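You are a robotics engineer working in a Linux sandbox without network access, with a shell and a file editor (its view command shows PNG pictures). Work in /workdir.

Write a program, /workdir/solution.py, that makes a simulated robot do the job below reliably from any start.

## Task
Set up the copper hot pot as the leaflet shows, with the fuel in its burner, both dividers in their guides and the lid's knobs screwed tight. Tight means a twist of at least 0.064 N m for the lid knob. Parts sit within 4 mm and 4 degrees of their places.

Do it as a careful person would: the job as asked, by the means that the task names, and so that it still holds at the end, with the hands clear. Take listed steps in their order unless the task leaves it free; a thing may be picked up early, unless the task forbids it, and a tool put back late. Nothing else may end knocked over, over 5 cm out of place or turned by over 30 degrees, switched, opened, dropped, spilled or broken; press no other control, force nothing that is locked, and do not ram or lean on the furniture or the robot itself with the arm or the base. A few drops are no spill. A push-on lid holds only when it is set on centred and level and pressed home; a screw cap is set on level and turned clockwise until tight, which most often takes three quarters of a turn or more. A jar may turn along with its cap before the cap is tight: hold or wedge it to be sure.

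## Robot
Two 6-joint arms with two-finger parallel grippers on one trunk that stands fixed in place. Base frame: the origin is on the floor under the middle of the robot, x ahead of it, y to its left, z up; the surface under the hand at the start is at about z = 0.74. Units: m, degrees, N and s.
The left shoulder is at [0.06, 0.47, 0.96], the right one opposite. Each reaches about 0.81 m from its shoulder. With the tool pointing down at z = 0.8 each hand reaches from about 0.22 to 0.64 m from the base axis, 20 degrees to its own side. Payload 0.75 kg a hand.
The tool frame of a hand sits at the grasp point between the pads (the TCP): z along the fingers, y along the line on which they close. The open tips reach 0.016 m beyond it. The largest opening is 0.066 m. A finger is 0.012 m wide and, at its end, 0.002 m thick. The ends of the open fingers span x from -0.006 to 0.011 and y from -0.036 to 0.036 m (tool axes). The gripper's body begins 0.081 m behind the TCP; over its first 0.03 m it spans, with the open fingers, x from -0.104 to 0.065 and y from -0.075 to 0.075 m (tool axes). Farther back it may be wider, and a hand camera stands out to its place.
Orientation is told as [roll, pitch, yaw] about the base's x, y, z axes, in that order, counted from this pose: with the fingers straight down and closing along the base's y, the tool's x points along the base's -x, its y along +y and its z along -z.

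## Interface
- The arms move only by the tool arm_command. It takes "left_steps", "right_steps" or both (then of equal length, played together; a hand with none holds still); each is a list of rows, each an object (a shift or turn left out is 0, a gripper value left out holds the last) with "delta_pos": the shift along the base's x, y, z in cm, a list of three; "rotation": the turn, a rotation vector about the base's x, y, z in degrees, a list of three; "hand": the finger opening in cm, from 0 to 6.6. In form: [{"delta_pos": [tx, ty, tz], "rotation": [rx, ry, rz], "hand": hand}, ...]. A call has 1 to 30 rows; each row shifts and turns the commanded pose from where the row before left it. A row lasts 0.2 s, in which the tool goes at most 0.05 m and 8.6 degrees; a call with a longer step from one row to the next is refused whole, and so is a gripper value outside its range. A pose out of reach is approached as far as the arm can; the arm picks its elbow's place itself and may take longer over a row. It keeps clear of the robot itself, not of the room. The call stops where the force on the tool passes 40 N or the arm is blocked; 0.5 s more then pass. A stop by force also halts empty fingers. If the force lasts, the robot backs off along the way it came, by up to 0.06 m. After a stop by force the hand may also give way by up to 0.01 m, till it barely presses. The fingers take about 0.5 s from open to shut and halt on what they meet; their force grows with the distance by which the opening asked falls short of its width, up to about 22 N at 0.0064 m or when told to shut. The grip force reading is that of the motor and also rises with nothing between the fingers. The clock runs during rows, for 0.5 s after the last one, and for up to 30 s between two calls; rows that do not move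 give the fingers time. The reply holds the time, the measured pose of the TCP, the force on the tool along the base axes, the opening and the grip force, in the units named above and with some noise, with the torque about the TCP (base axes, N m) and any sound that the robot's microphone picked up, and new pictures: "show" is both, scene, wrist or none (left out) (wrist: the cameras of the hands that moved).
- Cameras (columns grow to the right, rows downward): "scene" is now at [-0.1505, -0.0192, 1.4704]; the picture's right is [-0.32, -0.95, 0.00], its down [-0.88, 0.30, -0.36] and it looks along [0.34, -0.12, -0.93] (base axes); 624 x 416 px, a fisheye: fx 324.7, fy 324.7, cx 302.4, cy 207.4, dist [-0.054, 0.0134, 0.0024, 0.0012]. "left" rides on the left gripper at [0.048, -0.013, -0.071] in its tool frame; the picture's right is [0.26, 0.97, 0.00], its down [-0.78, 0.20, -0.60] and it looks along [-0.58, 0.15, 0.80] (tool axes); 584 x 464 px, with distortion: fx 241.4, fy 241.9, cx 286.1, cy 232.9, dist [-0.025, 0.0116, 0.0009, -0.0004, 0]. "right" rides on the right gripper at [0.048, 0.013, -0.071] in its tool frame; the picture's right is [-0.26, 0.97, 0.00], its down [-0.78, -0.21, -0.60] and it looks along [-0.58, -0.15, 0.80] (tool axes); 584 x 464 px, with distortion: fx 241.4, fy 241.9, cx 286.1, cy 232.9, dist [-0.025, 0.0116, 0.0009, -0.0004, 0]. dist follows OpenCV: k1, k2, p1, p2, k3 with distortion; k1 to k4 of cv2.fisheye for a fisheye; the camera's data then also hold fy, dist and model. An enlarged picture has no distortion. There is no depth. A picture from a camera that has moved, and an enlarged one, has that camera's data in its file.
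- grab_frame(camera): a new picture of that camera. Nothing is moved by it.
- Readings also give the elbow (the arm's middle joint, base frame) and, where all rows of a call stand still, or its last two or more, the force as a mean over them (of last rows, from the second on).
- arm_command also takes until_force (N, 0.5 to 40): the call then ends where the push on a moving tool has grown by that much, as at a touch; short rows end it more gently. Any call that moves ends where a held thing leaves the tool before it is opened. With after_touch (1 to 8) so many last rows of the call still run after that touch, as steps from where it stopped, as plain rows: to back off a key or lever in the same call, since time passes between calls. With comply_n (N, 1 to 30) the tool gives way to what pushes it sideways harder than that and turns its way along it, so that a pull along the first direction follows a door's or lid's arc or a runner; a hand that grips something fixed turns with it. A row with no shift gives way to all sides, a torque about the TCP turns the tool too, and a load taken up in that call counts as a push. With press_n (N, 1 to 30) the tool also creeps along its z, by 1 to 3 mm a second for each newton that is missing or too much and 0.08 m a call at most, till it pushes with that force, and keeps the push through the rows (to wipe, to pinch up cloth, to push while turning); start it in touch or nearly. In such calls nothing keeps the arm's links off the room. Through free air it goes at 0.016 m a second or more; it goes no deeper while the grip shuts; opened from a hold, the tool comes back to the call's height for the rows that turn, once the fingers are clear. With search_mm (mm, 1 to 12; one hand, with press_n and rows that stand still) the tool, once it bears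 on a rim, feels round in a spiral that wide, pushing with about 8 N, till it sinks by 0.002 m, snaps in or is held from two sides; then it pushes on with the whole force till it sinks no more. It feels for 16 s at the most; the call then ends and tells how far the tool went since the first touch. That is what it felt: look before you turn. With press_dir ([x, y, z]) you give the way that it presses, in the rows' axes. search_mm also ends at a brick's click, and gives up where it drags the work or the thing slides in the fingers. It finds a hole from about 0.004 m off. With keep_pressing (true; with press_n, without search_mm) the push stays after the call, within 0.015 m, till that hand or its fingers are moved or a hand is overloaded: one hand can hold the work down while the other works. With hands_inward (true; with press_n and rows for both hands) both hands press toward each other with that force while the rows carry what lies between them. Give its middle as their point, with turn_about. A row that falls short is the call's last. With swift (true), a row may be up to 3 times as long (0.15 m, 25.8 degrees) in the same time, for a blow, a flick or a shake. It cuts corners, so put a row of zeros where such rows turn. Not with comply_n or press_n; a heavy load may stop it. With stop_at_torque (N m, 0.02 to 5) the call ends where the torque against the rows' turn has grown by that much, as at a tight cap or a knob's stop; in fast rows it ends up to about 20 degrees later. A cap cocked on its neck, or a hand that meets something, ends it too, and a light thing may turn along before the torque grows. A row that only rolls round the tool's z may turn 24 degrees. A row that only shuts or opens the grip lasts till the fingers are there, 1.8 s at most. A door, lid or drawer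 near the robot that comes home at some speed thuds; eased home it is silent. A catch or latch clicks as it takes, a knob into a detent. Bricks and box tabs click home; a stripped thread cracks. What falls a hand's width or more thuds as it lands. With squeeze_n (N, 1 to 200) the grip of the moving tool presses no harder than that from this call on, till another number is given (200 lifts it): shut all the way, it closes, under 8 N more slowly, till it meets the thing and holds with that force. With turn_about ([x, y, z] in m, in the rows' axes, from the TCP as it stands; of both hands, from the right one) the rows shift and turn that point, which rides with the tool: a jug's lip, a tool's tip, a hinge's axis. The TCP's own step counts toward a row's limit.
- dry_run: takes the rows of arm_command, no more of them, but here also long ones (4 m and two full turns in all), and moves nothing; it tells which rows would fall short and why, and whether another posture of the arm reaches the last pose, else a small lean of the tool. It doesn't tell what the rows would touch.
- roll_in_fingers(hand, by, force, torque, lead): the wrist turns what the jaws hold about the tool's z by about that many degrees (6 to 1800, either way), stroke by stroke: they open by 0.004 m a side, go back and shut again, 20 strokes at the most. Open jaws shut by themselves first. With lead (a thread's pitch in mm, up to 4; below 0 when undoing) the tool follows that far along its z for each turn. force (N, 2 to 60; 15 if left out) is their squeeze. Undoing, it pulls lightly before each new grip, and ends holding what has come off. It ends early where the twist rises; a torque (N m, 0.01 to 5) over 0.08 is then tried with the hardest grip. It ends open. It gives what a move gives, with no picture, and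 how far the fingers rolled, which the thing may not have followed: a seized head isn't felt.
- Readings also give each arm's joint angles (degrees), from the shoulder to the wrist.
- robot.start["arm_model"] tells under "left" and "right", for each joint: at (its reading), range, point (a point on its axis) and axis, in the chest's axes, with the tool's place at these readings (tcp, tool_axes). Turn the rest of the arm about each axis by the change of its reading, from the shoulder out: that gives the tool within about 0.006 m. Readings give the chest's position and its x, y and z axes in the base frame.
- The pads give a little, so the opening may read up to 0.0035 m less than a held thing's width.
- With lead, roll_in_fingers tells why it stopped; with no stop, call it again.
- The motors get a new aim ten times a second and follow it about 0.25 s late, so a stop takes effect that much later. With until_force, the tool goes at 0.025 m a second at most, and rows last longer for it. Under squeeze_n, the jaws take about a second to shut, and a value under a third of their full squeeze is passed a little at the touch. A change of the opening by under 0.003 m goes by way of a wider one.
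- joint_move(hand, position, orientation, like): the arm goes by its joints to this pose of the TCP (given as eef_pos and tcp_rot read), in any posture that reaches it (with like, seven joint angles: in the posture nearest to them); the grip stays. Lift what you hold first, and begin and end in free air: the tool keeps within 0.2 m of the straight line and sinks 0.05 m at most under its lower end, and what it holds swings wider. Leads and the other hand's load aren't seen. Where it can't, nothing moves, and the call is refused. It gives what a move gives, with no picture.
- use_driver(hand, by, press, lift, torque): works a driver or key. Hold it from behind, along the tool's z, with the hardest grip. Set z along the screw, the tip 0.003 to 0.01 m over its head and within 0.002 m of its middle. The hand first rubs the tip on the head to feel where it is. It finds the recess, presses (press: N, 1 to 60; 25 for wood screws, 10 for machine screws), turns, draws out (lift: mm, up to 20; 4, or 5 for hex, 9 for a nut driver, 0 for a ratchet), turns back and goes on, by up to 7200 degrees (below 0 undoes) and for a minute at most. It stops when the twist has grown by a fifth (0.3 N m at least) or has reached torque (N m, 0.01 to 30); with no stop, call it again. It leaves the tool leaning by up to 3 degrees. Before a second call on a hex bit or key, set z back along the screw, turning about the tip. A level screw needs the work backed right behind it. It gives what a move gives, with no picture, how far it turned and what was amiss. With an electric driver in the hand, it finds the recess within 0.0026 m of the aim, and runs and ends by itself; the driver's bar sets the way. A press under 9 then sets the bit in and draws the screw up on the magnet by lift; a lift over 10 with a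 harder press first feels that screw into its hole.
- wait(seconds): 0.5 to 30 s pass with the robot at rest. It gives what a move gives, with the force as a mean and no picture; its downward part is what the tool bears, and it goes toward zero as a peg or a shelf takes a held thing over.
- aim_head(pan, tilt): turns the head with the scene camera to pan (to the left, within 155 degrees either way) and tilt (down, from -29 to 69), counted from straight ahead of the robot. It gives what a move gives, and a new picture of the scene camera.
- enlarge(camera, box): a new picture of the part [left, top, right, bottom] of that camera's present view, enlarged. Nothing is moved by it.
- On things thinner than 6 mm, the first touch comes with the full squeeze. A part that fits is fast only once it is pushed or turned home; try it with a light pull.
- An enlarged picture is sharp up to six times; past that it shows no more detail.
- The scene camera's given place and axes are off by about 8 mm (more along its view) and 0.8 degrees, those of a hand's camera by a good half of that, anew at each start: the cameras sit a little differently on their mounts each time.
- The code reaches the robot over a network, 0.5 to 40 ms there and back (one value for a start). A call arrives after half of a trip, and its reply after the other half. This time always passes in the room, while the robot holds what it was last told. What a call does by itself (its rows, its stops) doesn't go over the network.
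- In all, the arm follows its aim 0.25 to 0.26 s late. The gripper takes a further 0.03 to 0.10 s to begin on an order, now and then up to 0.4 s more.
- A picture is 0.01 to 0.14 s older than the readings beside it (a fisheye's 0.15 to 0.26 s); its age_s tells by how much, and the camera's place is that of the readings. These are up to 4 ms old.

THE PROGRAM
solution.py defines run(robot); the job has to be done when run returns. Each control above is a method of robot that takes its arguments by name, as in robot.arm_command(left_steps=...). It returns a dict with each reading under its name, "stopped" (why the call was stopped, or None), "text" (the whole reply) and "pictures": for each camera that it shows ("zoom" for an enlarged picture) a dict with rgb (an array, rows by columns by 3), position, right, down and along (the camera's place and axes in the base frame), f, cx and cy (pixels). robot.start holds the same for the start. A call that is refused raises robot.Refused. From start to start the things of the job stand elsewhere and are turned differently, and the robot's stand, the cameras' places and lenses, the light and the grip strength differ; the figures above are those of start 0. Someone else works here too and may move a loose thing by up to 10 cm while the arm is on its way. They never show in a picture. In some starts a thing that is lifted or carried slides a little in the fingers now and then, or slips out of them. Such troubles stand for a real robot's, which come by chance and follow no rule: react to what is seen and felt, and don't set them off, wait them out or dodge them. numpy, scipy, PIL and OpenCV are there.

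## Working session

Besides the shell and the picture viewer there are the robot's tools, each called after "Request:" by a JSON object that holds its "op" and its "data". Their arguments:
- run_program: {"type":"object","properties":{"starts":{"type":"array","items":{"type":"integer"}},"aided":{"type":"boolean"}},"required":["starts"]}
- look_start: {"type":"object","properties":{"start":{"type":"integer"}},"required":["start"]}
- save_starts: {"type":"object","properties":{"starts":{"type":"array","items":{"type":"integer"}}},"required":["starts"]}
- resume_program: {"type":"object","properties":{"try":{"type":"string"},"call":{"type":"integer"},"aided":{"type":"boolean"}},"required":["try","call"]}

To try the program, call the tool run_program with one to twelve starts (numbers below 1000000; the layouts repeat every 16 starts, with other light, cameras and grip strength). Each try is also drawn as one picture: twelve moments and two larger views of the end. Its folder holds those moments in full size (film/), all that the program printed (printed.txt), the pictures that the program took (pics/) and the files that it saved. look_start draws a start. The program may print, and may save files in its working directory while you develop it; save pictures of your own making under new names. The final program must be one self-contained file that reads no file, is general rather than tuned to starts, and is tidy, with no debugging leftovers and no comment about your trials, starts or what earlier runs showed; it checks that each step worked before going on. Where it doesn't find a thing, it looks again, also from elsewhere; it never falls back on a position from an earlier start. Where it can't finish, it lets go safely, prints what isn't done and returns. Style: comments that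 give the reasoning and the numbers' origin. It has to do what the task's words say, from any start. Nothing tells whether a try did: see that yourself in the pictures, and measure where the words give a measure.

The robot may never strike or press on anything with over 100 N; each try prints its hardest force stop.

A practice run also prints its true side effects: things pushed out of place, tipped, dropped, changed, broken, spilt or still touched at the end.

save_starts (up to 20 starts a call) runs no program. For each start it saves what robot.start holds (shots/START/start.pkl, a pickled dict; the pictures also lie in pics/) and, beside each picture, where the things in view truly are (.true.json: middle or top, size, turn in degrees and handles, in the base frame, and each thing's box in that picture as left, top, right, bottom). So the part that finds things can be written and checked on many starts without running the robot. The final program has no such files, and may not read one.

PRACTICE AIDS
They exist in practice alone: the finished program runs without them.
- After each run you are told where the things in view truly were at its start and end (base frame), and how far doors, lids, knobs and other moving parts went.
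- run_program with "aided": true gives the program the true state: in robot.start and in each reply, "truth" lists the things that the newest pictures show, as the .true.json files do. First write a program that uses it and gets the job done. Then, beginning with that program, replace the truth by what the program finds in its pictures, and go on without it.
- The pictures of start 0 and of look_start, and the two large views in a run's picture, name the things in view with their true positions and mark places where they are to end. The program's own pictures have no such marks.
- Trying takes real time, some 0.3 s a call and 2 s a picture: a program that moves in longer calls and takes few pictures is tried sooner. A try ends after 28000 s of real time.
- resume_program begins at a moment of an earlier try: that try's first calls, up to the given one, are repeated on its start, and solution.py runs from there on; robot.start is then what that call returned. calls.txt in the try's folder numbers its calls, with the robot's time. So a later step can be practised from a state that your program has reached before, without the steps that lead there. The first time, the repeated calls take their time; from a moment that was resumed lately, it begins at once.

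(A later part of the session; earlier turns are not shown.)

```bash
cd /workdir
cp -r src /tmp/src_run030; cat src/80_job.py
```

```text
# ---------------------------------------------------------------- the job

PATIENCE = 8    # so many failures with one part, and the job is given up


class Job:
    def __init__(self, table, hands):
        self.table, self.hands, self.arms = table, hands, table.arms
        self.base, self.site = table.part(BASE), table.part(BASE).at
        self.lid_is_square, self.searches = False, 0

    # -- where things go

    def choose_site(self):
        """Where to build. Upright fingers reach 0.55 m from the shoulder, and the left hand needs
        them for the far divider and knob; the right hand reaches 0.62 m with little lean.
        The base is pulled no farther than that calls for."""
        table, start, best = self.table, self.base.at, (np.inf, self.base.at)
        least = min(-table.into_trays(start) - MM, BASE.radius + 6 * MM)
        for site in [start] + cells_over(start[:2] - [0.33, 0.15], start[:2] + [0.06, 0.15], 6 * MM):
            left, right = (length((site - arm.shoulder)[:2]) for arm in self.arms)
            price = (length(site - start) / 0.1 + 0.3 * (site is not start)
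                     + (max(left - 0.495, 0) / 0.01) ** 2 + (max(right - 0.59, 0) / 0.04) ** 2
                     + (max(BASE.radius + 6 * MM - table.into_table(site), 0) / 0.008) ** 2)
            if price < best[0] and all(-table.into_trays(p) >= least for p in np.linspace(start, site, 12)):
                best = min(best, (price + 0.5 * len(self.in_the_way(site)), site), key=lambda b: b[0])
        return best[1]

    def from_track(self, place, site):
        """How far a place is from the base's way to the site."""
        return length((np.linspace(self.base.at, site, 30) - place)[:, :2]).min() - BASE.radius

    def in_the_way(self, site):
        ahead = unit(site - self.base.at)
        return [p for p in self.table.known if p is not self.base and (p.centre - self.base.at)[:2] @ ahead[:2] > 0
                and self.from_track(p.centre, site) < p.kind.radius + 8 * MM]

    def seats(self, kind, parent):
        """The places of a kind of part on the part under it."""
        if kind is POT:    # turned so that dividers and knobs are equally far for the left arm
            axes = rot_z(self.arms[0].bearing(parent.at) - 45 * DEG - yaw_of(parent.T))
            return [parent.T @ pose(kind.seat, axes)]
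        if kind is LID:    # screwing the knobs on will drag it back clockwise
            return [parent.T @ pose(kind.seat, rot_z(2 * DEG))]
        return [parent.T @ turn @ pose(kind.seat) for turn in TURNS[::24 // LEAFLET_ORDER.count(kind)]]

    def scene_when_due(self, part):
        """The part that this one goes on, and all else that will stand about when its turn comes."""
        earlier = LEAFLET_ORDER[:LEAFLET_ORDER.index(part.kind)]
        stack = {BASE: self.base if self.base.seated else Part(BASE, pose(self.site))}
        for kind in earlier[1:]:
            real = self.table.part(kind)
            stack[kind] = real if real.seated else Part(kind, self.seats(kind, stack[kind.on])[0])
        others = [b for b in self.table.obstacles(but=part) if b.kind not in earlier]
        return stack[part.kind.on], Relief(others + list(stack.values()))

    def free_seat(self, part, parent):
        """Of two seats the farther comes first, while the way to it is open."""
        taken = [p.at for p in self.table.known if p.kind is part.kind and p.seated and p is not part]
        free = [T for T in self.seats(part.kind, parent) if all(length(T[:3, 3] - at) > 0.03 for at in taken)]
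        T = max(free, key=lambda T: T[0, 3] + (length(T[:3, 3] - part.at) < 0.02))
        kind = part.kind
        return Goal(T, parent, kind.is_round, kind.depth, kind.play, kind.drop)

    def free_places(self, part, relief):
        """Flat, open places on the table and trays, clear of the base's way; handy ones first."""
        table, kind, places = self.table, part.kind, []

        def price(place):
            reach = min(length((place - arm.shoulder)[:2]) for arm in self.arms)
            return (length((place - part.at)[:2]) + 2 * max(reach - 0.48, 0) + 2 * max(0.33 - reach, 0)
                    + 3 * max(0.18 - length(place - self.site), 0) * (kind not in (CUP, FUEL, RING)))

        for place in sorted(cells_over(*AREA, 0.02), key=price):
            if (table.into_table(place) > kind.radius + 25 * MM
                    and self.from_track(place, self.site) > kind.radius + 20 * MM
                    and all(length(place - other) > 45 * MM for other in places)
                    and relief.is_clear_round(kind.skin + table.floor_at(place))):
                places.append(place)
                yield table.floor_at(place)

    def stops(self, part, relief):
        """Where a part can be left standing; a divider only in its rack."""
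        if part.kind is not DIVIDER:
            return (Goal(pose(place)) for place in self.free_places(part, relief))
        return (Goal(rack.T @ slot, rack, free=False, depth=RACK.height, play=DIVIDER.play)
                for rack, slot in itertools.product(self.table.racks, RACK_SLOTS)
                if all(p is part or length(p.at - (rack.T @ slot)[:3, 3]) > 20 * MM for p in self.table.known))

    # -- how they get there

    def plan_carrying(self, part, must_move):
        """The next move of a standing part, priced with its whole way. The goal is its seat,
        or a stop where it can be taken up again, by either hand, more easily."""
        kind, planner = part.kind, Planner(self.arms, part, grasps(part.kind))
        parent, later = self.scene_when_due(part)
        seat = self.free_seat(part, parent)
        targets = [(seat, planner.efforts(later, shifted(seat.T, (kind.drop + MM) * UP)))]
        if kind is KNOB:    # only upright fingers can screw it on; leaning ones can leave it on the lid
            targets[0][1][:, 1:] = np.inf
            for turn in TURNS[3::6]:
                stop = Goal(parent.T @ turn @ pose(KNOB.seat), parent)
                there = planner.efforts(later, stop.T)
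                targets.append((stop, there + planner.best(there, targets[:1]).price + 1))
        move = planner.best(planner.efforts(later, part.T), [] if must_move else targets)
        if move.price > min(places.min() for _, places in targets) + EASY:
            now = Relief(self.table.obstacles(but=part))
            picks = planner.efforts(now, part.T)
            for tried, stop in enumerate(self.stops(part, now) if picks.min() < np.inf else (), 1):
                onward = planner.best(planner.efforts(later, stop.T), targets).price
                onward += 2 + 3 * length(stop.T[:3, 3] - part.at)
                move = cheapest(move, planner.best(picks, [(stop, planner.efforts(now, stop.T) + onward)]))
                if tried >= (8 if move.arm else 40):
                    break
        return move

    def plan_righting(self, part):
        """The next move of a part that has fallen over. Near the table a hand can tip it by little more
        than a right angle. Where that will not do, it is first laid on its side, turned so that the next
        move stands it up; the ring and the cap instead drop on their feet from a slant. As a last resort
        it is just taken to where there is more room."""
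        kind, planner = part.kind, Planner(self.arms, part, side_grasps(part.kind))
        relief = Relief(self.table.obstacles(but=part))
        picks = planner.efforts(relief, part.T)
        targets = [(stop, planner.efforts(relief, stop.T)) for stop in itertools.islice(self.stops(part, relief), 12)]
        move, slants = planner.best(picks, targets), (45, 70) if kind in (RING, CAP) else (90,)
        for tried, place in enumerate(self.free_places(part, relief) if picks.min() < np.inf else ()):
            if move.price < 4 * EASY or tried >= (5 if move.arm else 20):
                break
            for turn, tilt in itertools.product(TURNS[::2], slants + (tilt_of(part.T) / DEG,) * (tried > 2)):
                T = resting(kind, turn[:3, :3] @ rot([tilt * DEG, 0, 0]), place)
                if relief.is_clear_round(apply(T, kind.skin)):
                    there = planner.efforts(relief, T)
                    onward = 50 if tilt not in slants else tilt / 10 if tilt < 90 else planner.best(there, targets).price
                    move = cheapest(move, planner.best(picks, [(Goal(T, free=kind.is_round), there + onward + EASY)]))
        return move

    def plan(self, part, must_move=False):
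        """A leaning part is taken like a standing one where the fingers get at it."""
        tilt = tilt_of(part.T) * bool(part.kind.girth)
        move = self.plan_carrying(part, must_move) if tilt < 50 * DEG else self.plan_righting(part)
        if not move.arm and tilt > 5 * DEG:
            move = self.plan_righting(part) if tilt < 50 * DEG else self.plan_carrying(part, must_move)
        if not move.arm:
            raise Trouble(f"no hand can get the {part.kind.name} to its place")
        return move

    def carry(self, part, move):
        self.hands.pick(move.arm, part, move.grasp)
        self.hands.place(move.arm, move.goal)

    def pull_base(self):
        """Pull the base one stretch toward the site, by the leading point of its outer ring;
        held anywhere else it swivels."""
        base, ways = self.base, grasps(BASE)
        relief, shift = Relief(self.table.obstacles(but=base)), (self.site - base.at) * [1, 1, 0]
        base.T = base.anchor = pose(base.at, rot_z(np.arctan2(shift[1], shift[0]) - 90 * DEG))
        pulls = []
        for stretch in (0.11, 0.07, 0.04):
            pull = shift / np.ceil(length(shift) / stretch)
            for arm, way, turn in itertools.product(self.arms, ways, (0, 1, -1)):
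                price = max(effort(arm, relief, BASE, shifted(base.T, s * pull) @ TURNS[turn], way)
                            for s in np.linspace(0, 1, 6))
                pulls.append((price + abs(turn) - 20 * length(pull), arm, way.turned(TURNS[turn]), pull))
        price, arm, grasp, pull = min(pulls, key=lambda p: p[0])
        if price == np.inf:
            raise Trouble("no hand can pull the base within reach")
        self.hands.drag(arm, base, grasp, pull)

    # -- checking

    def check(self, part, rivals=()):
        """Take a close look at a part, and note whether it is in its place. It is lost unless
        both cameras show it near its pose on the map, or near one of the `rivals`.

        Each seat leaves 1 mm of clearance all round, so a part is either well within 4 mm and
        4 degrees, or it has caught on a rim and stands 5 mm or more too high on one side.
        """
        kind, table = part.kind, self.table
        part.doubtful = False
        if part.threaded:
            return self.lid_twist()
        part.seated = part.lost = False
        try:
            views = self.hands.inspect(part)
        except Trouble:
            part.lost = True
            raise
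        table.choose_pose(part, rivals, views)
        if kind.on and table.part(kind.on).seated:
            seat = min(self.seats(kind, table.part(kind.on)), key=lambda T: length(T[:3, 3] - part.at))
            turn = yaw_of(part.T) - yaw_of(seat)
            turn -= wrapped(turn, np.pi) * (kind is DIVIDER)
            seat = seat @ pose(2.4 * MM * UP * (kind is KNOB), rot_z(turn))    # a knob's thread holds it up
            if length(seat[:3, 3] - part.at) < 25 * MM and (kind is not LID or abs(wrapped(turn, np.pi)) < 4 * DEG):
                part.seated = table.sits_at(part, seat, views)
        outlines = outlines_of([(view, part) for view in views], table.screens)
        floor = table.floor_at(part.at)
        if part.seated:
            part.T = pose([*part.at[:2], seat[2, 3]], rot_z(yaw_of(part.T)))
        elif (matched(outlines) < SEEN - 0.04 or table.shown(part, views[:1]) < GONE
              or any(len(o) > 25 and o.match() < GONE for o in outlines)):
            part.lost = True
        elif abs(part.at[2] - floor[2]) + kind.radius * tilt_of(part.T) < 2.5 * MM and kind is not DIVIDER:
            part.T = pose(floor, rot_z(yaw_of(part.T)))
        part.put(part.T)

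    def lid_twist(self):
        """Measure by how much the lid is turned against the pot."""
        table, lid = self.table, self.table.part(LID)
        views = self.hands.inspect(lid, doubtful=False)
        table.locate_turns(views)
        for knob in table.stack:
            if knob.kind is KNOB and not knob.tight and table.shown(knob, views) < GONE + 0.04:
                knob.seated, knob.threaded, knob.lost = False, False, True
        return wrapped(yaw_of(lid.T) - yaw_of(table.part(POT).T), np.pi)

    def square_lid(self):
        """Turn the lid till its knobs stand at right angles to the pot's handles, as in the leaflet."""
        lid, knobs = self.table.part(LID), [p for p in self.table.parts if p.kind is KNOB]
        for allowed in (1.2, 1.5, 2, 2.5, 3):
            twist = self.lid_twist()
            if abs(twist) < allowed * DEG:
                self.lid_is_square = True
                return
            back = lid.T @ pose(0, rot_z(-twist)) @ inverse(lid.T)
            knob = min(knobs, key=lambda k: length(k.at - self.arms[0].shoulder))
            self.hands.push_knob(knob, back)
            for part in knobs + [lid]:
                part.put(back @ part.T)
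        raise Trouble("the lid stays turned against the pot")

    # -- when something has gone wrong

    def peeks(self, cells):
        """Pictures from the hands, which also see behind things, each with the cells to search in it."""
        while cells:
            spot = Part(BASE, pose(cells[0]))
            spot.failures = self.searches
            near = [cell for cell in cells if length(cell - cells[0]) < 0.11]
            cells = [cell for cell in cells if length(cell - cells[0]) >= 0.11]
            with contextlib.suppress(OutOfReach):
                arm, T = viewpoint(self.arms, self.table, spot, higher=50 * MM)
                self.hands.travel(arm, T, WIDE_OPEN)
                yield Finder(overhead(self.table.look(arm), spot.at[:2] - 0.25, spot.at[:2] + 0.25)), near

    def lookouts(self, last):
        """Pictures to search and the cells to search in them, in widening rings round the place `last`.
        The hands look where the head cannot see, and in the end everywhere."""
        table, self.searches = self.table, self.searches + 1
        self.hands.rest()
        cells = np.array([cell for cell in sorted(cells_over(*AREA, CELL), key=lambda cell: length(cell - last))
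                          if table.into_table(cell) > -CELL / 2
                          and any(length(cell - arm.shoulder) < arm.links.sum() for arm in self.arms)])
        corners = (cells[:, None] + np.array(cells_over([-CELL / 2] * 2, [CELL / 2] * 2, CELL / 3)) * [1, 1, 0] + 15 * MM * UP)
        behind = np.any([body.hides(corners.reshape(-1, 3), table.head.at) for body in table.known + [PLATE]], 0)
        hidden = behind.reshape(len(cells), -1).any(1) & (length(cells - self.base.at) > BASE.radius)
        finder = table.finder(*AREA)
        for ring in np.split(np.arange(len(cells)), [16, 50, 120]):
            yield finder, cells[ring]
            yield from self.peeks(list(cells[ring][hidden[ring]]))
        yield from self.peeks(list(cells))

    def search(self, part):
        """Find a part that has been moved or has fallen, maybe right into its place."""
        table, kind, last = self.table, part.kind, part.T
        if kind.on and table.part(kind.on).seated:
            seat = self.free_seat(part, table.part(kind.on)).T
            if length((seat - last)[:2, 3]) < 25 * MM:
                part.put(pose(seat[:3, 3], rot_z(yaw_of(last))))
                self.check(part)
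        for finder, cells in self.lookouts(last[:3, 3]) if part.lost else ():
            finder.overlook(table.known + table.racks, table.screens)
            for first, *rivals in table.whereabouts(finder, kind, cells):
                part.put(first)
                with contextlib.suppress(OutOfReach):
                    self.check(part, rivals)
                if not part.lost:
                    return
        if part.lost:
            part.put(last)
            part.failures += PATIENCE // 2
            raise Trouble(f"the {kind.name} is nowhere to be seen")

    def empty_hand(self, arm):
        """Set down whatever the hand still holds, and take it out of the way."""
        hands, part = self.hands, arm.held
        if part and hands.holds(arm):
            relief = Relief(self.table.obstacles(but=part))
            goals = itertools.islice(self.stops(part, relief), 12)
            goal = next((g for g in goals if hands.best_turn(arm, relief, g) is not None), None)
            with contextlib.suppress(Trouble):
                if goal:
                    hands.place(arm, goal)
        if arm.held and hands.holds(arm):
            with contextlib.suppress(Trouble):
                hands.put_back(arm)
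        if arm.held:
            hands.let_go(arm)
            hands.rest()
            part.doubtful, part.lost = False, True

    def clear_hands(self):
        for arm in self.arms:
            self.empty_hand(arm)
        self.hands.rest()

    # -- the order of the work

    def step(self, part):
        """Do the next thing that leads to this part being in its place."""
        if part is self.base:
            self.site = self.choose_site()
            if length((self.site - part.at)[:2]) < 8 * MM:
                part.seated = True
            elif blockers := self.in_the_way(self.site):
                self.carry(blockers[0], self.plan(blockers[0], must_move=True))
            else:
                self.pull_base()
        elif part.seated:
            self.hands.screw(part)
            part.tight = True
            part.put(shifted(part.T, (self.table.part(LID).at[2] + KNOB.seat[2] - part.at[2]) * UP))
            if not all(p.tight for p in self.table.parts if p.kind is KNOB):
                self.lid_twist()
        elif part.kind is PIPE and not self.lid_is_square:
            self.square_lid()
        else:
            if part.kind is STAND:    # from here on the hot pot is tall: clear away what it would shut in
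                for late in self.table.known:
                    if late.kind in (KNOB, PIPE, CAP):
                        move = self.plan_carrying(late, must_move=False)
                        if move.arm and not move.goal.parent:
                            return self.carry(late, move)
            self.carry(part, self.plan(part))

    def work(self):
        """Go through the leaflet. Whatever was touched is checked before the next step, and the map
        is kept up to date; after any trouble the hands are emptied first."""
        parts, troubled, stale = self.table.parts, False, True
        while due := next((p for p in parts if not p.done), None):
            try:
                if troubled:
                    self.clear_hands()
                    troubled = False
                elif doubtful := next((p for p in parts if p.doubtful), None):
                    self.check(doubtful)
                elif stale:
                    self.table.update()
                    stale = False
                elif lost := next((p for p in parts if p.lost and (p is due or not p.failures)), None):
                    self.search(lost)
                else:
                    due.steps, stale = due.steps + 1, True
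                    self.step(due)
            except Trouble as trouble:
                print(f"Trouble: {trouble}.")
                troubled = stale = True
                due.failures += 1
                due.doubtful = not due.lost
            if due.failures > PATIENCE or due.steps > 2 * PATIENCE:
                break
        for _ in range(2):
            with contextlib.suppress(Trouble):
                self.clear_hands()
        return [part for part in parts if not part.done]


def prepare(robot):
    arms = [Arm(robot, side) for side in ("left", "right")]
    for arm in arms:
        arm.jump(arm.rest)
    table = Table(robot, arms)
    table.survey()
    hands = Hands(table)
    for arm in arms[::-1]:
        hands.calibrate(arm)
    return Job(table, hands)


def run(robot):
    try:
        left_over = [part.kind for part in prepare(robot).work()]
    except Trouble as trouble:
        print(f"Trouble: {trouble}.")
        left_over = LEAFLET_ORDER
    if left_over:
        print("Not done:", ", ".join(kind.name for kind in left_over))
    else:
        print("The hot pot is set up.")
```

```bash
cd /workdir; cat src/70_handling.py
```

```text
# ---------------------------------------------------------------- picking and placing

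STROKE = 70 * DEG    # the fingers have this much room to turn a knob beside the chimney


class Goal:
    """A pose for a part: on the table, or riding on the part `parent`.
    depth, play and drop are as for a Kind."""

    def __init__(self, T, parent=None, free=True, depth=0.0, play=6 * MM, drop=0.0):
        self.parent, self.depth, self.play, self.drop = parent, depth, play, drop
        self.free = free    # the part may be turned any way about its axis
        self.local = inverse(parent.T) @ T if parent else T

    @property
    def T(self):
        return self.parent.T @ self.local if self.parent else self.local


def way_out(part, tool):
    """The direction in which open fingers slide off a part, and how far it is till they are clear."""
    out = unit(UP - tool[:3, 1] * tool[2, 1])
    return out, ((apply(part.T, part.kind.skin) - apply(tool, TIP)) @ out).max()


class Hands:
    """The arms at work. Every approach is made in stages, with a look after each."""

    def __init__(self, table):
        self.table, self.arms = table, table.arms

    def go(self, arm, goal, opening=None):
        """Take the hand to `goal`, or to as low over it as is safe, and set the fingers there."""
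        poses = route(arm, self.table, goal, max(arm.opening, opening or 0))
        arm.glide(*poses, step=(26 if arm.held else 40) * MM, opening=opening)
        arm.confirm_aim()

    def rest(self, but=None):
        for arm in self.arms:
            if arm is not but and not arm.is_resting:
                self.go(arm, arm.true_pose(arm.rest))

    def travel(self, arm, goal, opening=None):
        self.rest(but=arm)
        self.go(arm, goal, opening)

    def calibrate(self, arm):
        """Look at the table from five postures, to learn the errors of the arm's readings."""
        for x, y, z, yaw, tilt in ((0.30, 0.40, 0.96, -10, -10), (0.36, 0.30, 0.94, -70, -10),
                                   (0.33, 0.10, 0.92, -10, 0), (0.38, 0.04, 0.92, -50, 20),
                                   (0.38, 0.20, 0.94, 50, 0)):
            self.travel(arm, tool_pose([x, y * arm.sign, z], yaw * arm.sign * DEG, tilt * DEG))
            self.table.look(arm)
        if len(arm.sightings) < 3:
            raise Trouble(f"the {arm.side} hand's camera does not recognise the table")

    def inspect(self, part, doubtful=True):
        """Look at a part with a hand's camera and the head's together."""
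        arm, T = viewpoint(self.arms, self.table, part)
        self.travel(arm, T, WIDE_OPEN)
        return self.table.look(arm, part, with_head=True, doubtful=doubtful)

    def reach_round(self, arm, part, grasp):
        """Bring the open fingers round a part."""
        table = self.table
        out, top = way_out(part, part.T @ grasp.T)

        def over(height):
            return shifted(part.T @ grasp.T, height * out)

        self.travel(arm, over(top + 35 * MM), grasp.opening)
        table.make_sure(part, table.look(arm, part))
        arm.glide(over(top + 7 * MM))
        table.make_sure(part, table.look(arm, part))
        arm.settle(over(top + 6 * MM), across=1, up=3, turn=1.5)
        arm.glide(over(1.5 * MM), step=4 * MM)
        table.look(arm, part)
        arm.settle(over(0), across=0.7, up=0.9, turn=0.8)
        if length(apply(arm.hand.T, TIP) - apply(over(0), TIP)) > 3.5 * MM:
            raise Trouble(f"the fingers do not get round the {part.kind.name}")

    def take_hold(self, arm, part, grasp):
        kind = part.kind
        part.doubtful = True    # until it has been set down and looked at
        self.reach_round(arm, part, grasp)
        if kind is DIVIDER and tilt_of(part.T) > 80 * DEG:    # it lies so flat that the tips must touch the ground
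            self.touch_down(arm, shifted(arm.hand.T, -2 * MM * UP))
            arm.relax()
        arm.grip(0, squeeze_n=200)
        if abs(arm.opening - grasp.width) > min(3 * MM, 0.6 * grasp.width):
            arm.grip(grasp.opening)
            raise Trouble(f"the fingers missed the {kind.name}")
        hold = inverse(arm.hand.T) @ part.T
        arm.held, arm.hold = part, shifted(hold, -apply(hold @ grasp.T, TIP) * [0, 1, 0])    # the pads centre it
        arm.grasp, part.seated = grasp, False

    def holds(self, arm):
        return arm.opening > 0.4 * arm.grasp.width

    def check_hold(self, arm):
        if not self.holds(arm):
            raise Trouble(f"the {arm.held.kind.name} has slipped out of the fingers")

    def pick(self, arm, part, grasp):
        self.take_hold(arm, part, grasp)
        arm.load, arm.picked_at = part.kind.weight, arm.hand.T
        arm.glide(shifted(arm.hand.T, 20 * MM * UP), step=4 * MM)
        self.check_hold(arm)
        self.table.look(arm, with_head=True)

    def let_go(self, arm):
        """Take the strain off the arm, open the fingers and draw them up past the part."""
        part = arm.held
        arm.held, arm.load = None, 0.0
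        arm.relax()
        arm.grip(arm.grasp.opening)
        out, top = way_out(part, arm.hand.T)
        arm.glide(shifted(arm.hand.T, (top + 15 * MM) * out), step=5 * MM)

    def touch_down(self, arm, T):
        """Lower the hand to T, and on in steps of 3 mm (about 3 N) till it no longer follows."""
        for beyond in (1.5, 4.5, 7.5):
            before = arm.hand.at[2]
            arm.glide(shifted(T, -beyond * MM * UP), step=2.5 * MM, touching=True)
            behind = (arm.hand.at[2] - T[2, 3]) / MM + beyond
            if behind > 6 or (behind > 2.5 and before - arm.hand.at[2] < 1.2 * MM):
                break

    def best_turn(self, arm, relief, goal):
        """The easiest turn in which the held part can be set down at a goal, or None."""
        turns = TURNS if goal.free else TURNS[::12]
        T, grasp = shifted(goal.T, (goal.drop + 3 * MM) * UP), Grasp(inverse(arm.hold), arm.grasp.width)
        prices = [effort(arm, relief, arm.held.kind, T @ turn, grasp, GIVE / 2) for turn in turns]
        return turns[int(np.argmin(prices))] if min(prices) < np.inf else None

    def lower(self, arm, goal):
        """Carry the held part to a goal and lower it in; the fingers keep their hold."""
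        part, table = arm.held, self.table
        kind, depth, play = part.kind, goal.depth, goal.play
        turn = self.best_turn(arm, Relief(table.obstacles(but=part)), goal)
        if turn is None:
            raise Trouble(f"the {kind.name} cannot be set down as it is held")

        def over(height, aside=0.0):
            return shifted(goal.T @ pose([0, aside, 0]) @ turn @ inverse(arm.hold), height * UP)

        def look():
            self.check_hold(arm)
            table.look(arm, goal.parent, with_head=goal.parent is not None)

        def line_up(height, aside=0.0):
            arm.glide(over(height, aside), step=5 * MM)
            for _ in range(4):
                look()
                miss = twist_between(part.T, over(height, aside) @ arm.hold)
                if length(miss[:2]) < play / 3 and length(miss[3:5 if goal.free else 6]) < 1.3 * DEG:
                    break
                arm.settle(over(height, aside), play / 4 / MM, up=1.5, turn=0.8, point=arm.hold[:3, 3], pulses=8)

        self.travel(arm, over(depth + 15 * MM))
        look()
        if kind is LID and goal.parent:    # its collar passes the chimney's bead from 42 to 23 mm up
            line_up(47 * MM)
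            line_up(33 * MM)
        for aside in (0, 0, 0.7 * play, -0.7 * play):
            line_up(depth + 3.5 * MM, aside)
            entered = max(depth - 8 * MM, goal.drop)
            if entered > 5 * MM:    # a deep seat is tried with its first stretch
                arm.glide(over(entered, aside), step=2 * MM, touching=True)
            else:
                self.touch_down(arm, over(0, aside))
            look()
            if part.at[2] - goal.T[2, 3] < depth - 3.5 * MM or not depth:
                break
        else:
            raise Trouble(f"the {kind.name} does not go in")
        if entered > 5 * MM and not goal.drop:
            self.touch_down(arm, over(0, aside))

    def place(self, arm, goal):
        part = arm.held
        self.lower(arm, goal)
        self.let_go(arm)
        upright = aligned(part.T, UP, goal.T[:3, 2])
        part.put(shifted(upright, (goal.T[2, 3] - part.at[2]) * UP))

    def put_back(self, arm):
        """Set a part down where it was taken from, however it now hangs in the fingers."""
        part = arm.held
        was, now = (apply(T, part.kind.skin)[:, 2].min() for T in (part.anchor, arm.picked_at @ arm.hold))
        T = shifted(arm.picked_at, max(was - now, 0) * UP)
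        self.travel(arm, shifted(T, 15 * MM * UP))
        arm.glide(shifted(T, 5 * MM * UP), step=5 * MM)
        self.touch_down(arm, T)
        self.let_go(arm)

    def drag(self, arm, part, grasp, shift):
        """Pull a heavy part over the table. The soft arm trails, so it is sent on by as much."""
        self.take_hold(arm, part, grasp)
        end, lead = shifted(arm.hand.T, shift), 0.0
        try:
            for _ in range(4):
                arm.glide(shifted(end, min(lead, 25 * MM) * unit(shift)), step=4 * MM, touching=True)
                behind = (end[:3, 3] - arm.hand.at) @ unit(shift)
                if behind < 3 * MM:
                    break
                lead += 0.7 * behind
        finally:
            part.put(pose(self.table.floor_at(part.at), rot_z(yaw_of(part.T))))
            self.let_go(arm)

    # -- the knobs

    def reach_knob(self, knob):
        """Bring a hand round a knob on its stud, with the wrist's axis on the knob's and the
        fingers closing past the chimney, not toward it."""
        out = knob.at - self.table.part(LID).at
        knob.put(pose(knob.at, rot_z(np.arctan2(out[1], out[0]))))
        relief = Relief(self.table.obstacles(but=knob))
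        # The tips go 7 mm over the lid, so that the wide part of the pads meets the knob's head.
        ways = [turn @ pose((7 * MM + TIP[2]) * UP, FINGERS_DOWN) for turn in TURNS[::12]]

        def price(arm, way):
            ends = [knob.T @ way @ pose(0, rot_z(side * STROKE / 2)) for side in (-1, 1)]
            blocked = relief.lifts(arm_skin(arm, knob.T @ way))[0] > 0
            return np.inf if blocked else sum(arm.strain(T, GIVE / 2) for T in ends)

        arm, way = min(itertools.product(self.arms, ways), key=lambda option: price(*option))
        if price(arm, way) == np.inf:
            raise Trouble("no hand can get at the lid knob from above")
        self.reach_round(arm, knob, Grasp(way, KNOB.width))
        return arm

    def leave_knob(self, arm):
        arm.grip(KNOB.width + 13 * MM)
        arm.glide(shifted(arm.hand.T, 30 * MM * UP), step=5 * MM)

    def screw(self, knob):
        """Turn a knob clockwise, stroke by stroke.

        It runs down in three turns under a light grip, which leaves the lid in peace; the wrist's
        own friction is learnt meanwhile. Then the full grip is used: it slips at about 0.15 N m, which
        is tight and does the thread no harm. That drags the lid round, so it ends as soon as it is felt.
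        """
        arm = self.reach_knob(knob)
        middle, roll = arm.aim, np.eye(6)[5]

        def stroke(squeeze, angles):
            arm.play([middle + angles[0] * roll])
            arm.grip(0, rows=1, squeeze_n=squeeze)
            twists = []
            for angle in angles[1:]:
                arm.play([middle + angle * roll])
                twists.append(-np.dot(arm.reply[arm.side + "_torque"], arm.hand.T[:3, 2]) - friction)
                if len(twists) > 2 and np.mean(twists[-3:]) > 1.8 * TIGHT:
                    break
            missed = abs(arm.opening - KNOB.width) > 3 * MM
            arm.grip(KNOB.width + 7 * MM, rows=1)
            if missed:
                knob.doubtful = True
                raise Trouble("the fingers came off the lid knob")
            return np.mean(twists[-3:])

        arm.grip(KNOB.width + 7 * MM, rows=1)
        friction, count, knob.threaded = 0.0, 6 if knob.threaded else 16, True
        friction = np.mean([stroke(4, [-STROKE / 2, STROKE / 2]) for _ in range(count)][:13])
        tight = any(stroke(22, np.arange(-14, 29, 7) * DEG) > 1.3 * TIGHT for _ in range(20))
        arm.play([middle])
        self.leave_knob(arm)
        if not tight:
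            knob.doubtful = True
            raise Trouble("the lid knob does not get tight")

    def push_knob(self, knob, turn):
        """Turn the lid by one of its knobs. The hand turns along and grips too lightly to undo it."""
        arm = self.reach_knob(knob)
        arm.grip(0, squeeze_n=5)
        end = turn @ arm.hand.T
        arm.glide(end, step=MM, touching=True)
        arm.settle(end, across=0.5, up=3, turn=2, pulses=6)
        arm.relax()
        self.leave_knob(arm)
```

```bash
cd /workdir; cat src/50_table.py
```

```text
# ---------------------------------------------------------------- the map of the table

AREA = np.array([[0.14, -0.70], [0.92, 0.76]])    # corners of what the arms reach, and a bit more
# At its true pose 0.5 to 0.9 of a part's outline lies on edges; at a wrong one 0.05 to 0.4.
GONE, SEEN, SURE = 0.28, 0.46, 0.62
CELL = 0.06    # within a square this wide, a part looks much the same


def cells_over(low, high, cell):
    return [np.array([x, y, TABLE]) for x in np.arange(low[0] + cell / 2, high[0], cell)
            for y in np.arange(low[1] + cell / 2, high[1], cell)]


class Table:
    """Where everything is. The head stays still, so its camera ties the map together;
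    each picture from a hand tells where that hand truly is among the things."""

    def __init__(self, robot, arms):
        self.robot, self.arms = robot, arms
        self.parts = [Part(kind, np.eye(4)) for kind in LEAFLET_ORDER]
        for part in self.parts:
            part.lost = True
        self.trays, self.furniture, self.edge = [], [PLATE], None
        robot.aim_head(pan=0, tilt=52)    # this puts the whole table in the middle of the picture
        picture = robot.grab_frame(camera="scene")["pictures"]["scene"]
        self.head = Body(told_pose(picture))
        self.wide_view = View(picture, self.head, np.eye(4))

    def part(self, kind):
        return next(p for p in self.parts if p.kind is kind)

    @property
    def known(self):
        return [p for p in self.parts if not p.lost]

    @property
    def stack(self):
        return [p for p in self.parts if p.seated]

    @property
    def racks(self):
        return [thing for thing in self.furniture if thing.kind is RACK]

    @property
    def screens(self):
        """Everything that can hide something else."""
        return [body for arm in self.arms for body in [arm.hand] + arm.limbs] + self.known + self.furniture

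    def obstacles(self, but=None):
        return [b for b in self.known + self.furniture + self.trays if b is not but]

    def into_trays(self, place):
        """How far a place lies inside a tray's outline; negative outside."""
        return max((TRAY_HALF - np.abs(apply(inverse(t.T), place)[:2])).min() for t in self.trays) if self.trays else -1

    def into_table(self, place):
        return cv2.pointPolygonTest(self.edge, (float(place[0]), float(place[1])), True)

    def floor_at(self, place):
        return np.array([place[0], place[1], TABLE + TRAY_FLOOR * (self.into_trays(place) > 0)])

    # -- the head's camera

    def zoom(self, middle, size):
        corner = np.clip(np.round(middle - size / 2), 0, self.wide_view.size - size).astype(int)
        box = [*corner.tolist(), *(corner + size).tolist()]
        picture = self.robot.enlarge(camera="scene", box=box)["pictures"]["zoom"]
        return View(picture, self.head, inverse(told_pose(self.wide_view.picture)) @ told_pose(picture))

    def close_up(self, point):
        return self.zoom(self.wide_view.project(point), 104)

    def finder(self, low, high):
        """Photograph an area in tiles of 124 pixels, which are enlarged five times."""
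        pixels = self.wide_view.project(np.array(cells_over(low, high, 0.02)))
        first, last = pixels.min(0) - 5, pixels.max(0) + 5
        counts = np.ceil((last - first) / 118).astype(int)
        tiles = [self.zoom(first + (last - first) * (np.array(index) + 0.5) / counts, 124)
                 for index in np.ndindex(*counts)]
        return Finder(overhead(tiles, low, high))

    def find_furniture(self, finder):
        """The table's edge; and the trays, the rack and the leaflet, which all face the robot."""
        marble = finder.patches("marble", lambda points: ~PLATE.hides(points - [8 * MM, 0, 0], self.head.at))
        self.edge = cv2.convexHull(marble[:, :2].astype(np.float32))
        self.trays, self.furniture = [], [PLATE]
        turns = [rot_z(a * DEG) for a in range(-21, 22, 3)]
        for tray in finder.guesses(TRAY, turns, cells_over(*AREA, 0.2), 0.2, 10 * MM, 30):
            if len(self.trays) < 2 and all(length(tray.at - other.at) > 0.3 for other in self.trays):
                if finder.refine(tray, [], (14, 8, 4, 2), tilt=0.1) > 0.15:
                    self.trays.append(tray)
        on_trays = [self.floor_at(c) for c in cells_over(*AREA, 0.07) if self.into_trays(c) > 0]
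        # The leaflet is full of lines, so it is looked for only beside the near corners of its white.
        paper = finder.patches("paper", lambda points: (points[:, 0] > 0.5) & (points[:, 1] > marble[:, 1].min() + 0.05))
        by_paper = [paper[(paper @ [-1, side, 0]).argmax()] - [0, side * 0.21, 0] for side in (-1, 1) if len(paper)]
        for kind, cells, cell in ((LEAFLET, by_paper, 0.07), (RACK, on_trays, 0.09)):
            fits = [(finder.refine(guess, [], (8, 4, 2), tilt=0.1), guess)
                    for guess in finder.guesses(kind, turns, cells, cell, 3 * MM)]
            self.furniture += [Part(kind, thing.T) for match, thing in sorted(fits, key=lambda f: -f[0])[:1]
                               if match > 0.25]

    def candidates(self, finder, kind, cells):
        """Fitted poses of a kind of part standing upright, each with how well it fits."""
        if kind is DIVIDER:    # their mirror-like faces show less well than others
            slots = [Part(kind, rack.T @ slot) for rack in self.racks for slot in RACK_SLOTS]
            return [(finder.refine(guess, self.screens, colour=False) + 0.1, guess) for guess in slots]
        fits = []
        for guess in finder.guesses(kind, [np.eye(3)], [self.floor_at(cell) for cell in cells], CELL, count=8):
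            if all(length(guess.centre - other.centre) > 4 * MM for _, other in fits):
                guess.T = pose(self.floor_at(guess.centre))
                if kind in (POT, LID):
                    finder.refine(guess, self.screens, (6, 4, 2))
                    finder.turn_to_fit(guess)
                fits.append((finder.refine(guess, self.screens, (5, 3, 2, 1.5)), guess))
        return fits

    def fallen_candidates(self, finder, kind, cells):
        """Fitted poses of a kind of part lying any way, on the table or on other things.
        One picture tells no depth, so each guess is slid along its line of sight till it lands."""
        relief, fits = Relief(self.obstacles()), []
        places = [self.floor_at(cell) for cell in cells]
        for cell in cells:
            spots = np.array(cells_over(cell - CELL / 2, cell + CELL / 2, CELL / 6))
            rise = np.percentile(relief.grown[relief.cells(spots), 0], 70) - TABLE
            places += [cell + rise * UP] * bool(rise > 35 * MM)
        for guess in finder.guesses(kind, stances(kind), places, CELL, 2.5 * MM, count=20):
            ray = unit(guess.centre - finder.view.T[:3, 3])
            poses = [shifted(guess.T, far * ray) for far in np.arange(-0.06, 0.06, 1.5 * MM)]
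            sunk = np.array([relief.lifts(apply(T, kind.skin))[0] > relief.CELL for T in poses])
            for landing in np.nonzero(sunk[1:] & ~sunk[:-1])[0]:
                part = Part(kind, poses[landing])
                if kind in (POT, LID):
                    finder.refine(part, self.screens, (6, 4, 2), tilt=5)
                    finder.turn_to_fit(part)
                fits.append((finder.refine(part, self.screens, (5, 3, 2, 1.5), tilt=5) - 0.05, part))
        return fits

    def is_clear(self, guess):
        return all(overlap(guess, other) < 5 * MM and length(guess.centre - other.centre) > 10 * MM
                   for other in self.known)

    def recognise(self, finder):
        """Look for the lost parts, standing upright; the large ones first, since their
        rings and holes look like the small ones."""
        for large in (True, False):
            kinds = dict.fromkeys(p.kind for p in self.parts if p.lost and (p.kind.radius > 0.05) == large)
            fits = [fit for kind in kinds for fit in self.candidates(finder, kind, cells_over(*AREA, CELL))]
            for match, guess in sorted(fits, key=lambda fit: -fit[0]):
                part = next((p for p in self.parts if p.lost and p.kind is guess.kind), None)
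                if part and match > SEEN and self.is_clear(guess):
                    part.put(guess.T)
                    part.lost = False

    def whereabouts(self, finder, kind, cells):
        """The few places in these cells where a lost part may be, each with the poses that it may
        have there; first those that explain most edges."""
        fits = [fit for fit in self.candidates(finder, kind, cells) if self.is_clear(fit[1])]
        if kind.girth or all(match < SURE for match, _ in fits):
            fits += self.fallen_candidates(finder, kind, cells)
        places = []
        for match, guess in sorted(fits, key=lambda fit: (GONE - fit[0]) * len(Outline(finder.view, fit[1]))):
            if match > GONE + 0.08 and self.into_table(guess.centre) > -15 * MM:
                ray = unit(guess.centre - finder.view.T[:3, 3])
                place = next((p for p in places if length(np.cross(p[0].centre - guess.centre, ray)) < kind.span), None)
                if place:
                    place.append(guess)
                else:
                    places.append([guess])
        return [[guess.T for guess in place] for place in places[:3]]

    def level_head(self, view):
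        """Correct the told pose of the head's camera: the parts stand level on a known height."""
        beliefs = [Belief(self.head, spread((1, 1, 12), (1.5, 1.5, 0.1)))]
        for part in self.known:
            T = resting(part.kind, rot_z(yaw_of(part.T)), self.floor_at(part.at))
            beliefs.append(Belief(part, spread((50, 50, 0.5), (0.5, 0.5, 3)), T))
        fit_poses([(view, p) for p in self.known], beliefs, self.screens, (4, 3, 2, 1.5, 1))
        for part in self.known:
            part.anchor = part.T

    def survey(self):
        """Make the map, in two rounds, since the first only serves to level the camera."""
        finder = self.finder(*AREA)
        for _ in range(2):
            for part in self.parts:
                part.lost = True
            self.find_furniture(finder)
            self.recognise(finder)
            if self.known:
                self.level_head(finder.view)
        for arm in self.arms:
            arm.wall = self.edge[:, 0, 1].max() - 10 * MM

    def is_missing(self, part, view, least):
        """Whether a part should be in plain view, and yet less than this share of it shows."""
        outline = Outline(view, part, self.screens, gap=2)
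        return len(outline) > 0.4 * len(Outline(view, part, gap=2, border=-999)) + 8 and outline.match() < least

    def follow_stack(self, view):
        """What is built so far sways within its clearances, and the pot turns easily on its stand.
        The large parts are measured; the small and the hidden ones go along with them."""
        moves = {None: np.eye(4)}
        for part in self.stack:
            before = part.anchor
            part.put(moves.get(part.kind.on, moves[None]) @ before)
            if part.kind.radius > 0.07 and self.is_missing(part, view, SURE + 0.08):
                self.locate_loose(part, [view], may_lean=False)
                shown = self.shown(part, [view]) > SEEN
                part.put(shifted(part.anchor, shown * (part.at - part.anchor[:3, 3]) * [1, 1, 0]))
            if part.kind is POT:
                fittings = Body(part.T, part.solids[1:], part.middle, part.span)
                outline = Outline(view, fittings, self.screens, gap=2)
                if len(outline) > 40 and outline.match() < SEEN:
                    fittings.T = likely_poses([outline], [part.T @ pose(0, rot_z(a * DEG / 4)) for a in range(-60, 61)])[0]
                    if self.shown(fittings, [view]) > max(outline.match(), GONE):
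                        part.put(fittings.T)
            moves[part.kind] = part.T @ inverse(before)

    def update(self):
        """Check the map against new pictures, since things get pushed and someone may move them.
        What is built so far is followed as one piece; a loose part that does not show becomes doubtful."""
        wide = View(self.robot.grab_frame(camera="scene")["pictures"]["scene"], self.head, np.eye(4))
        top = [part for part in self.stack if part.kind.radius > 0.05][-1:]
        gone = [part for part in self.known if (part in top or not part.seated)
                and self.is_missing(part, wide, SEEN - 0.06) and self.is_missing(part, self.close_up(part.centre), GONE + 0.04)]
        for part in gone:
            part.doubtful = not part.seated
            if part.seated:
                finder = self.finder(*AREA)
                outlines = outlines_of([(finder.view, p) for p in self.stack], self.stack)
                columns, rows = likely_shifts(outlines, 0.11 / finder.pixel, 1)[0]
                for p in self.stack:
                    p.T = shifted(p.anchor, -finder.pixel * np.array([rows, columns, 0]))
                found = self.shown(part, [finder.view]) > GONE + 0.04
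                for p in self.stack:
                    p.put(p.T if found else p.anchor)
                self.follow_stack(finder.view)

    # -- the hands' cameras

    def locate_hand(self, arm, view, marks):
        """Set the hand's pose so that its picture shows the marks where the map has them.
        Tells the covariance, or None where too little is in sight."""
        hand, doubt = arm.hand, arm.doubt()
        belief, root = Belief(hand, doubt), np.linalg.cholesky(doubt)
        outlines = outlines_of([(view, mark) for mark in marks], self.screens, 7)
        if not outlines:
            return None
        pairs = [(view, o.body) for o in outlines]
        points = np.vstack([apply(o.body.T, o.points) for o in outlines])
        middle, slopes = view.project(points).mean(0), []
        for twist in root.T:
            hand.T = nudged(belief.T, 0.01 * twist)
            slopes.append((view.project(points).mean(0) - middle) / 0.01)
        reach = min(3.5 * np.linalg.norm(slopes, 2), 70)
        best = (4.0, belief.T, None)
        for offset in likely_shifts(outlines, reach, 3 if reach < 35 else 5):
            hand.T = nudged(belief.T, root @ (offset @ np.linalg.pinv(slopes)))
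            covariance = fit_poses(pairs, [belief], self.screens, (7, 5, 3, 2, 1.2)[2 * (reach < 35):])[hand]
            outlines = outlines_of(pairs, self.screens)
            best = max(best, (evidence(outlines) - length(belief.misses()) ** 2 / 2, hand.T, covariance),
                       key=lambda b: b[0])
            if best[0] > 25 and matched(outlines) > SURE:
                break
        hand.T = best[1]
        return best[2]

    def refit(self, views, beliefs, guesses):
        """Fit the part of the first belief: where it is expected, and unless that fits well, at the
        likeliest of the guesses too. Keeps the best fit, and tells how well it matches."""
        own, part = beliefs[0], beliefs[0].body
        pairs, expected = [(view, part) for view in views], own.T
        first = {belief.body: belief.body.T for belief in beliefs}

        def starts():
            yield expected, (2, 1.4, 1)
            yield expected, (6, 4, 2.5, 1.5, 1)
            for body, T in first.items():
                body.T = T
            outlines = outlines_of(pairs, self.screens)
            for T in likely_poses(outlines, guesses()) if outlines else ():
                yield expected @ inverse(first[part]) @ T, (3, 2, 1.4, 1)

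        best = (-np.inf,)
        for tries, (own.T, slacks) in enumerate(starts()):
            for body, T in first.items():
                body.T = T
            part.T = own.expected
            fit_poses(pairs, beliefs, self.screens, slacks)
            outlines = outlines_of(pairs, self.screens)
            score = evidence(outlines) - min(tries, 2) - sum(length(b.misses()) ** 2 / 2 for b in beliefs)
            if score > best[0] and (not tries or matched(outlines) > SEEN):
                best = score, matched(outlines), {body: body.T for body in first}
            if all(outline.match() > SURE for outline in outlines):
                break
        for body, T in best[2].items():
            body.T = T
        return best[1]

    def locate_held(self, arm, views, doubt):
        """A part may slide along the pads or pivot between them."""
        part, hand = arm.held, arm.hand
        part.T = hand.T @ arm.hold
        pivot = hand.T @ pose(TIP)
        frame, offset = shifted(pivot, -part.at), inverse(pivot) @ part.T

        def slides():
            return [pivot @ pose([x * MM, 0, z * MM], rot_y(a * DEG)) @ offset
                    for x in range(-8, 9, 2) for z in range(-6, 13, 2) for a in range(-21, 22, 3)]

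        beliefs = [Belief(part, spread((2.5, 0.5, 2.5), (1.5, 4, 1.5), frame), parent=hand), Belief(hand, doubt)]
        if self.refit(views, beliefs, slides) < GONE:
            hand.T = beliefs[1].T
            part.T = hand.T @ arm.hold
        return Belief(part, spread((1.5, 0.4, 1.5), (1, 2, 1), frame), parent=hand)

    def locate_loose(self, part, views, may_lean):
        """A part may have been nudged. One just set down may also have caught on a rim, and one
        that only the head has seen may be nearer or farther."""
        T, kind = part.T, part.kind
        starts = [T @ pose(0, rot_z(a * DEG)) for a in ((0,) if kind.is_round else (0, -4, 4, -8, 8))]
        if may_lean:
            starts += [shifted(T, 7 * MM * UP)] + [nudged(T, np.r_[0, 0, rise, turn[:3, 0] * rise / kind.radius])
                                                   for rise in (2 * MM, 4 * MM) for turn in TURNS[::4]]

        def nudges():
            poses = [shifted(start, [x * MM, y * MM, 0]) for start in starts
                     for x in range(-14, 15, 2) for y in range(-14, 15, 2)]
            ray = unit(T[:3, 3] - self.head.at)
            return poses + [shifted(T, far * MM * ray) for far in range(-30, 31, 2) if may_lean]

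        lean = 2 if tilt_of(T) < 5 * DEG else 5
        doubt = spread(3, (lean, lean, 4)) if may_lean else spread((3, 3, 0.4), (0.4, 0.4, 4))
        self.refit(views, [Belief(part, doubt)], nudges)
        return Belief(part, doubt)

    def choose_pose(self, part, rivals, views):
        """One picture may fit several poses of a part; two tell which is right."""
        pairs = [(view, part) for view in views]
        fits = [(evidence(outlines_of(pairs, self.screens)) + 1, part.T)]
        for part.T in rivals:
            fit_poses(pairs, [Belief(part, spread(6, 6))], self.screens, (9, 6, 4, 2.5, 1.5, 1))
            fits.append((evidence(outlines_of(pairs, self.screens)), part.T))
        part.T = max(fits, key=lambda fit: fit[0])[1]

    def locate_studs(self, views):
        """The lid's turn shows only in its studs. Their edges are too short to count for much, but they
        are grey, and copper has a third as much blue as red; so their circle is scanned for a ridge of blue."""
        lid, angles, score = self.part(LID), np.arange(-30, 30.1, 0.25) * DEG, 0
        screens = [Body(b.T, b.solids[:1], b.middle, b.span) if b is lid else b for b in self.screens]
        for view, turn in itertools.product(views, TURNS[::12]):
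            points = apply(lid.T @ turn, [rot_z(a) @ KNOB.seat + z * MM * UP for a in angles for z in (3, 5.5, 8)])
            pixels = view.project(points)
            hidden = np.any([body.hides(points, view.T[:3, 3]) for body in screens], 0) | ~view.shows(pixels)
            red, _, blue = sample(view.image, pixels).T
            grey = ndimage.gaussian_filter1d((blue - red / 3).reshape(-1, 3), 4, 0) / (np.percentile(red, 80) + 1)
            ridge = grey[20:-20] - np.maximum(grey[:-40], grey[40:])
            in_sight = ~ndimage.maximum_filter1d(hidden.reshape(-1, 3), 13, 0)[20:-20]
            score = score + (ridge.clip(0) * in_sight).mean(1) ** 2
        if score.max() > 0.18 ** 2:    # a stud gives 0.2 to 0.6, a glint under 0.1
            turn = pose(0, rot_z(angles[20 + score.argmax()]))
            lid.T = lid.T @ turn
            lid.anchor = lid.anchor @ pose(0, rot_z(yaw_of(inverse(lid.anchor) @ lid.T)))

    def locate_turns(self, views):
        """Screwing drags the lid round on the pot. The pot's turn shows in its handles, the lid's in its knobs."""
        pot, lid = self.part(POT), self.part(LID)
        fit_poses([(view, pot) for view in views], [Belief(pot, spread(0.7, (0.2, 0.2, 2)))], self.screens)
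        pot.put(pose(pot.anchor[:3, 3], rot_z(yaw_of(pot.T))))
        knobs = [part for part in self.stack if part.kind is KNOB]
        for knob in knobs:
            ring = [pose(lid.at + rot_z(a * DEG) @ (knob.at - lid.at), knob.T[:3, :3]) for a in range(-60, 61)]
            self.refit(views, [Belief(knob, spread((2, 2, 1), 0.4))], ring.copy)
            knob.put(knob.T)
        across = apply(inverse(lid.T), knobs[0].at) - apply(inverse(lid.T), (knobs + [lid])[1].at)
        lid.put(lid.T @ pose(0, rot_z(wrapped(np.arctan2(-across[0], across[1]), np.pi))))

    def sits_at(self, part, seat, views):
        """Whether a part, just fitted freely to the views, is at its seat, or fits them about as well
        when it is held level and at the seat's height."""
        def is_near():
            off = twist_between(seat, part.T)
            return length(off[:2]) < 4 * MM and abs(off[2]) + part.kind.radius * length(off[3:5]) < 3 * MM

        pairs, free = [(view, part) for view in views], part.T
        plainly = is_near() and self.shown(part, views) > SEEN
        needed = max(0.6 * evidence(outlines_of(pairs, self.screens)), 2)
        part.T = shifted(seat, plainly * (part.at - seat[:3, 3]) * [0.5, 0.5, 0])
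        fit_poses(pairs, [Belief(part, spread((1, 1, 0.1), (0.1, 0.1, 2)), seat)], self.screens, (4, 2.5, 1.5, 1))
        if not is_near() or evidence(outlines_of(pairs, self.screens)) < needed:
            part.T = free
        return plainly or part.T is not free

    def look(self, arm, target=None, with_head=False, doubtful=False):
        """Measure the hand, what it holds and the parts near it against each other.
        The target is searched for round its place on the map; if `doubtful`, also raised or leaning."""
        views = [arm.view()]
        if with_head:
            views.append(self.close_up((2 * (target or arm.held).centre + (arm.held or target).centre) / 3))
            self.follow_stack(views[1])
        free = [arm.held] * bool(arm.held) + [target] * bool(doubtful)
        marks = [p for p in self.known + self.racks if p not in free and length(p.at - arm.hand.at) < 0.4]
        beliefs = [Belief(arm.hand, arm.doubt())]
        located = self.locate_hand(arm, views[0], marks)
        if arm.held:
            doubt = arm.doubt() if located is None else located + spread(0.5, 0.1)
            beliefs.append(self.locate_held(arm, views, doubt))
        if doubtful:
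            beliefs.append(self.locate_loose(target, views, may_lean=True))
        elif target and not target.seated and self.shown(target, views) < SURE:
            self.locate_loose(target, views, may_lean=False)
            if length(target.at - target.anchor[:3, 3]) > 2.5 * MM:
                target.put(target.T)
        pairs = [(o.view, o.body) for o in outlines_of(itertools.product(views, marks), self.screens)
                 if evidence([o]) > 1.5 + 0.03 * len(o) or (o.body is target and not target.seated)]
        seen = dict.fromkeys(body for _, body in pairs)
        for part in marks:
            if part in seen:
                sway = 0.8 if part.seated else 1.2
                beliefs.append(Belief(part, spread((sway, sway, 0.4), (0.4, 0.4, 1.5)), part.anchor))
            elif part.seated:
                part.T = part.anchor
        pairs += itertools.product(views, free)
        covariance = fit_poses(pairs, beliefs, self.screens, (2, 1.4, 1))[arm.hand]
        if self.part(LID) in (arm.held, target):
            self.locate_studs(views)
        if arm.held:
            arm.hold = inverse(arm.hand.T) @ arm.held.T
        if located is not None or (with_head and arm.held):
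            arm.learn(covariance)
        arm.note(arm.reply)
        return views

    def shown(self, part, views):
        """How well the best of the views shows a part where the map has it."""
        return max((o.match() for o in outlines_of([(v, part) for v in views], self.screens) if len(o) > 15), default=0)

    def make_sure(self, part, views):
        """In the hand's shadow a part may not show; then the head's camera is asked."""
        if self.shown(part, views) < GONE + 0.08 and self.shown(part, [self.close_up(part.centre)]) < SEEN:
            part.doubtful = True
            raise Trouble(f"the {part.kind.name} is not where it was")
```

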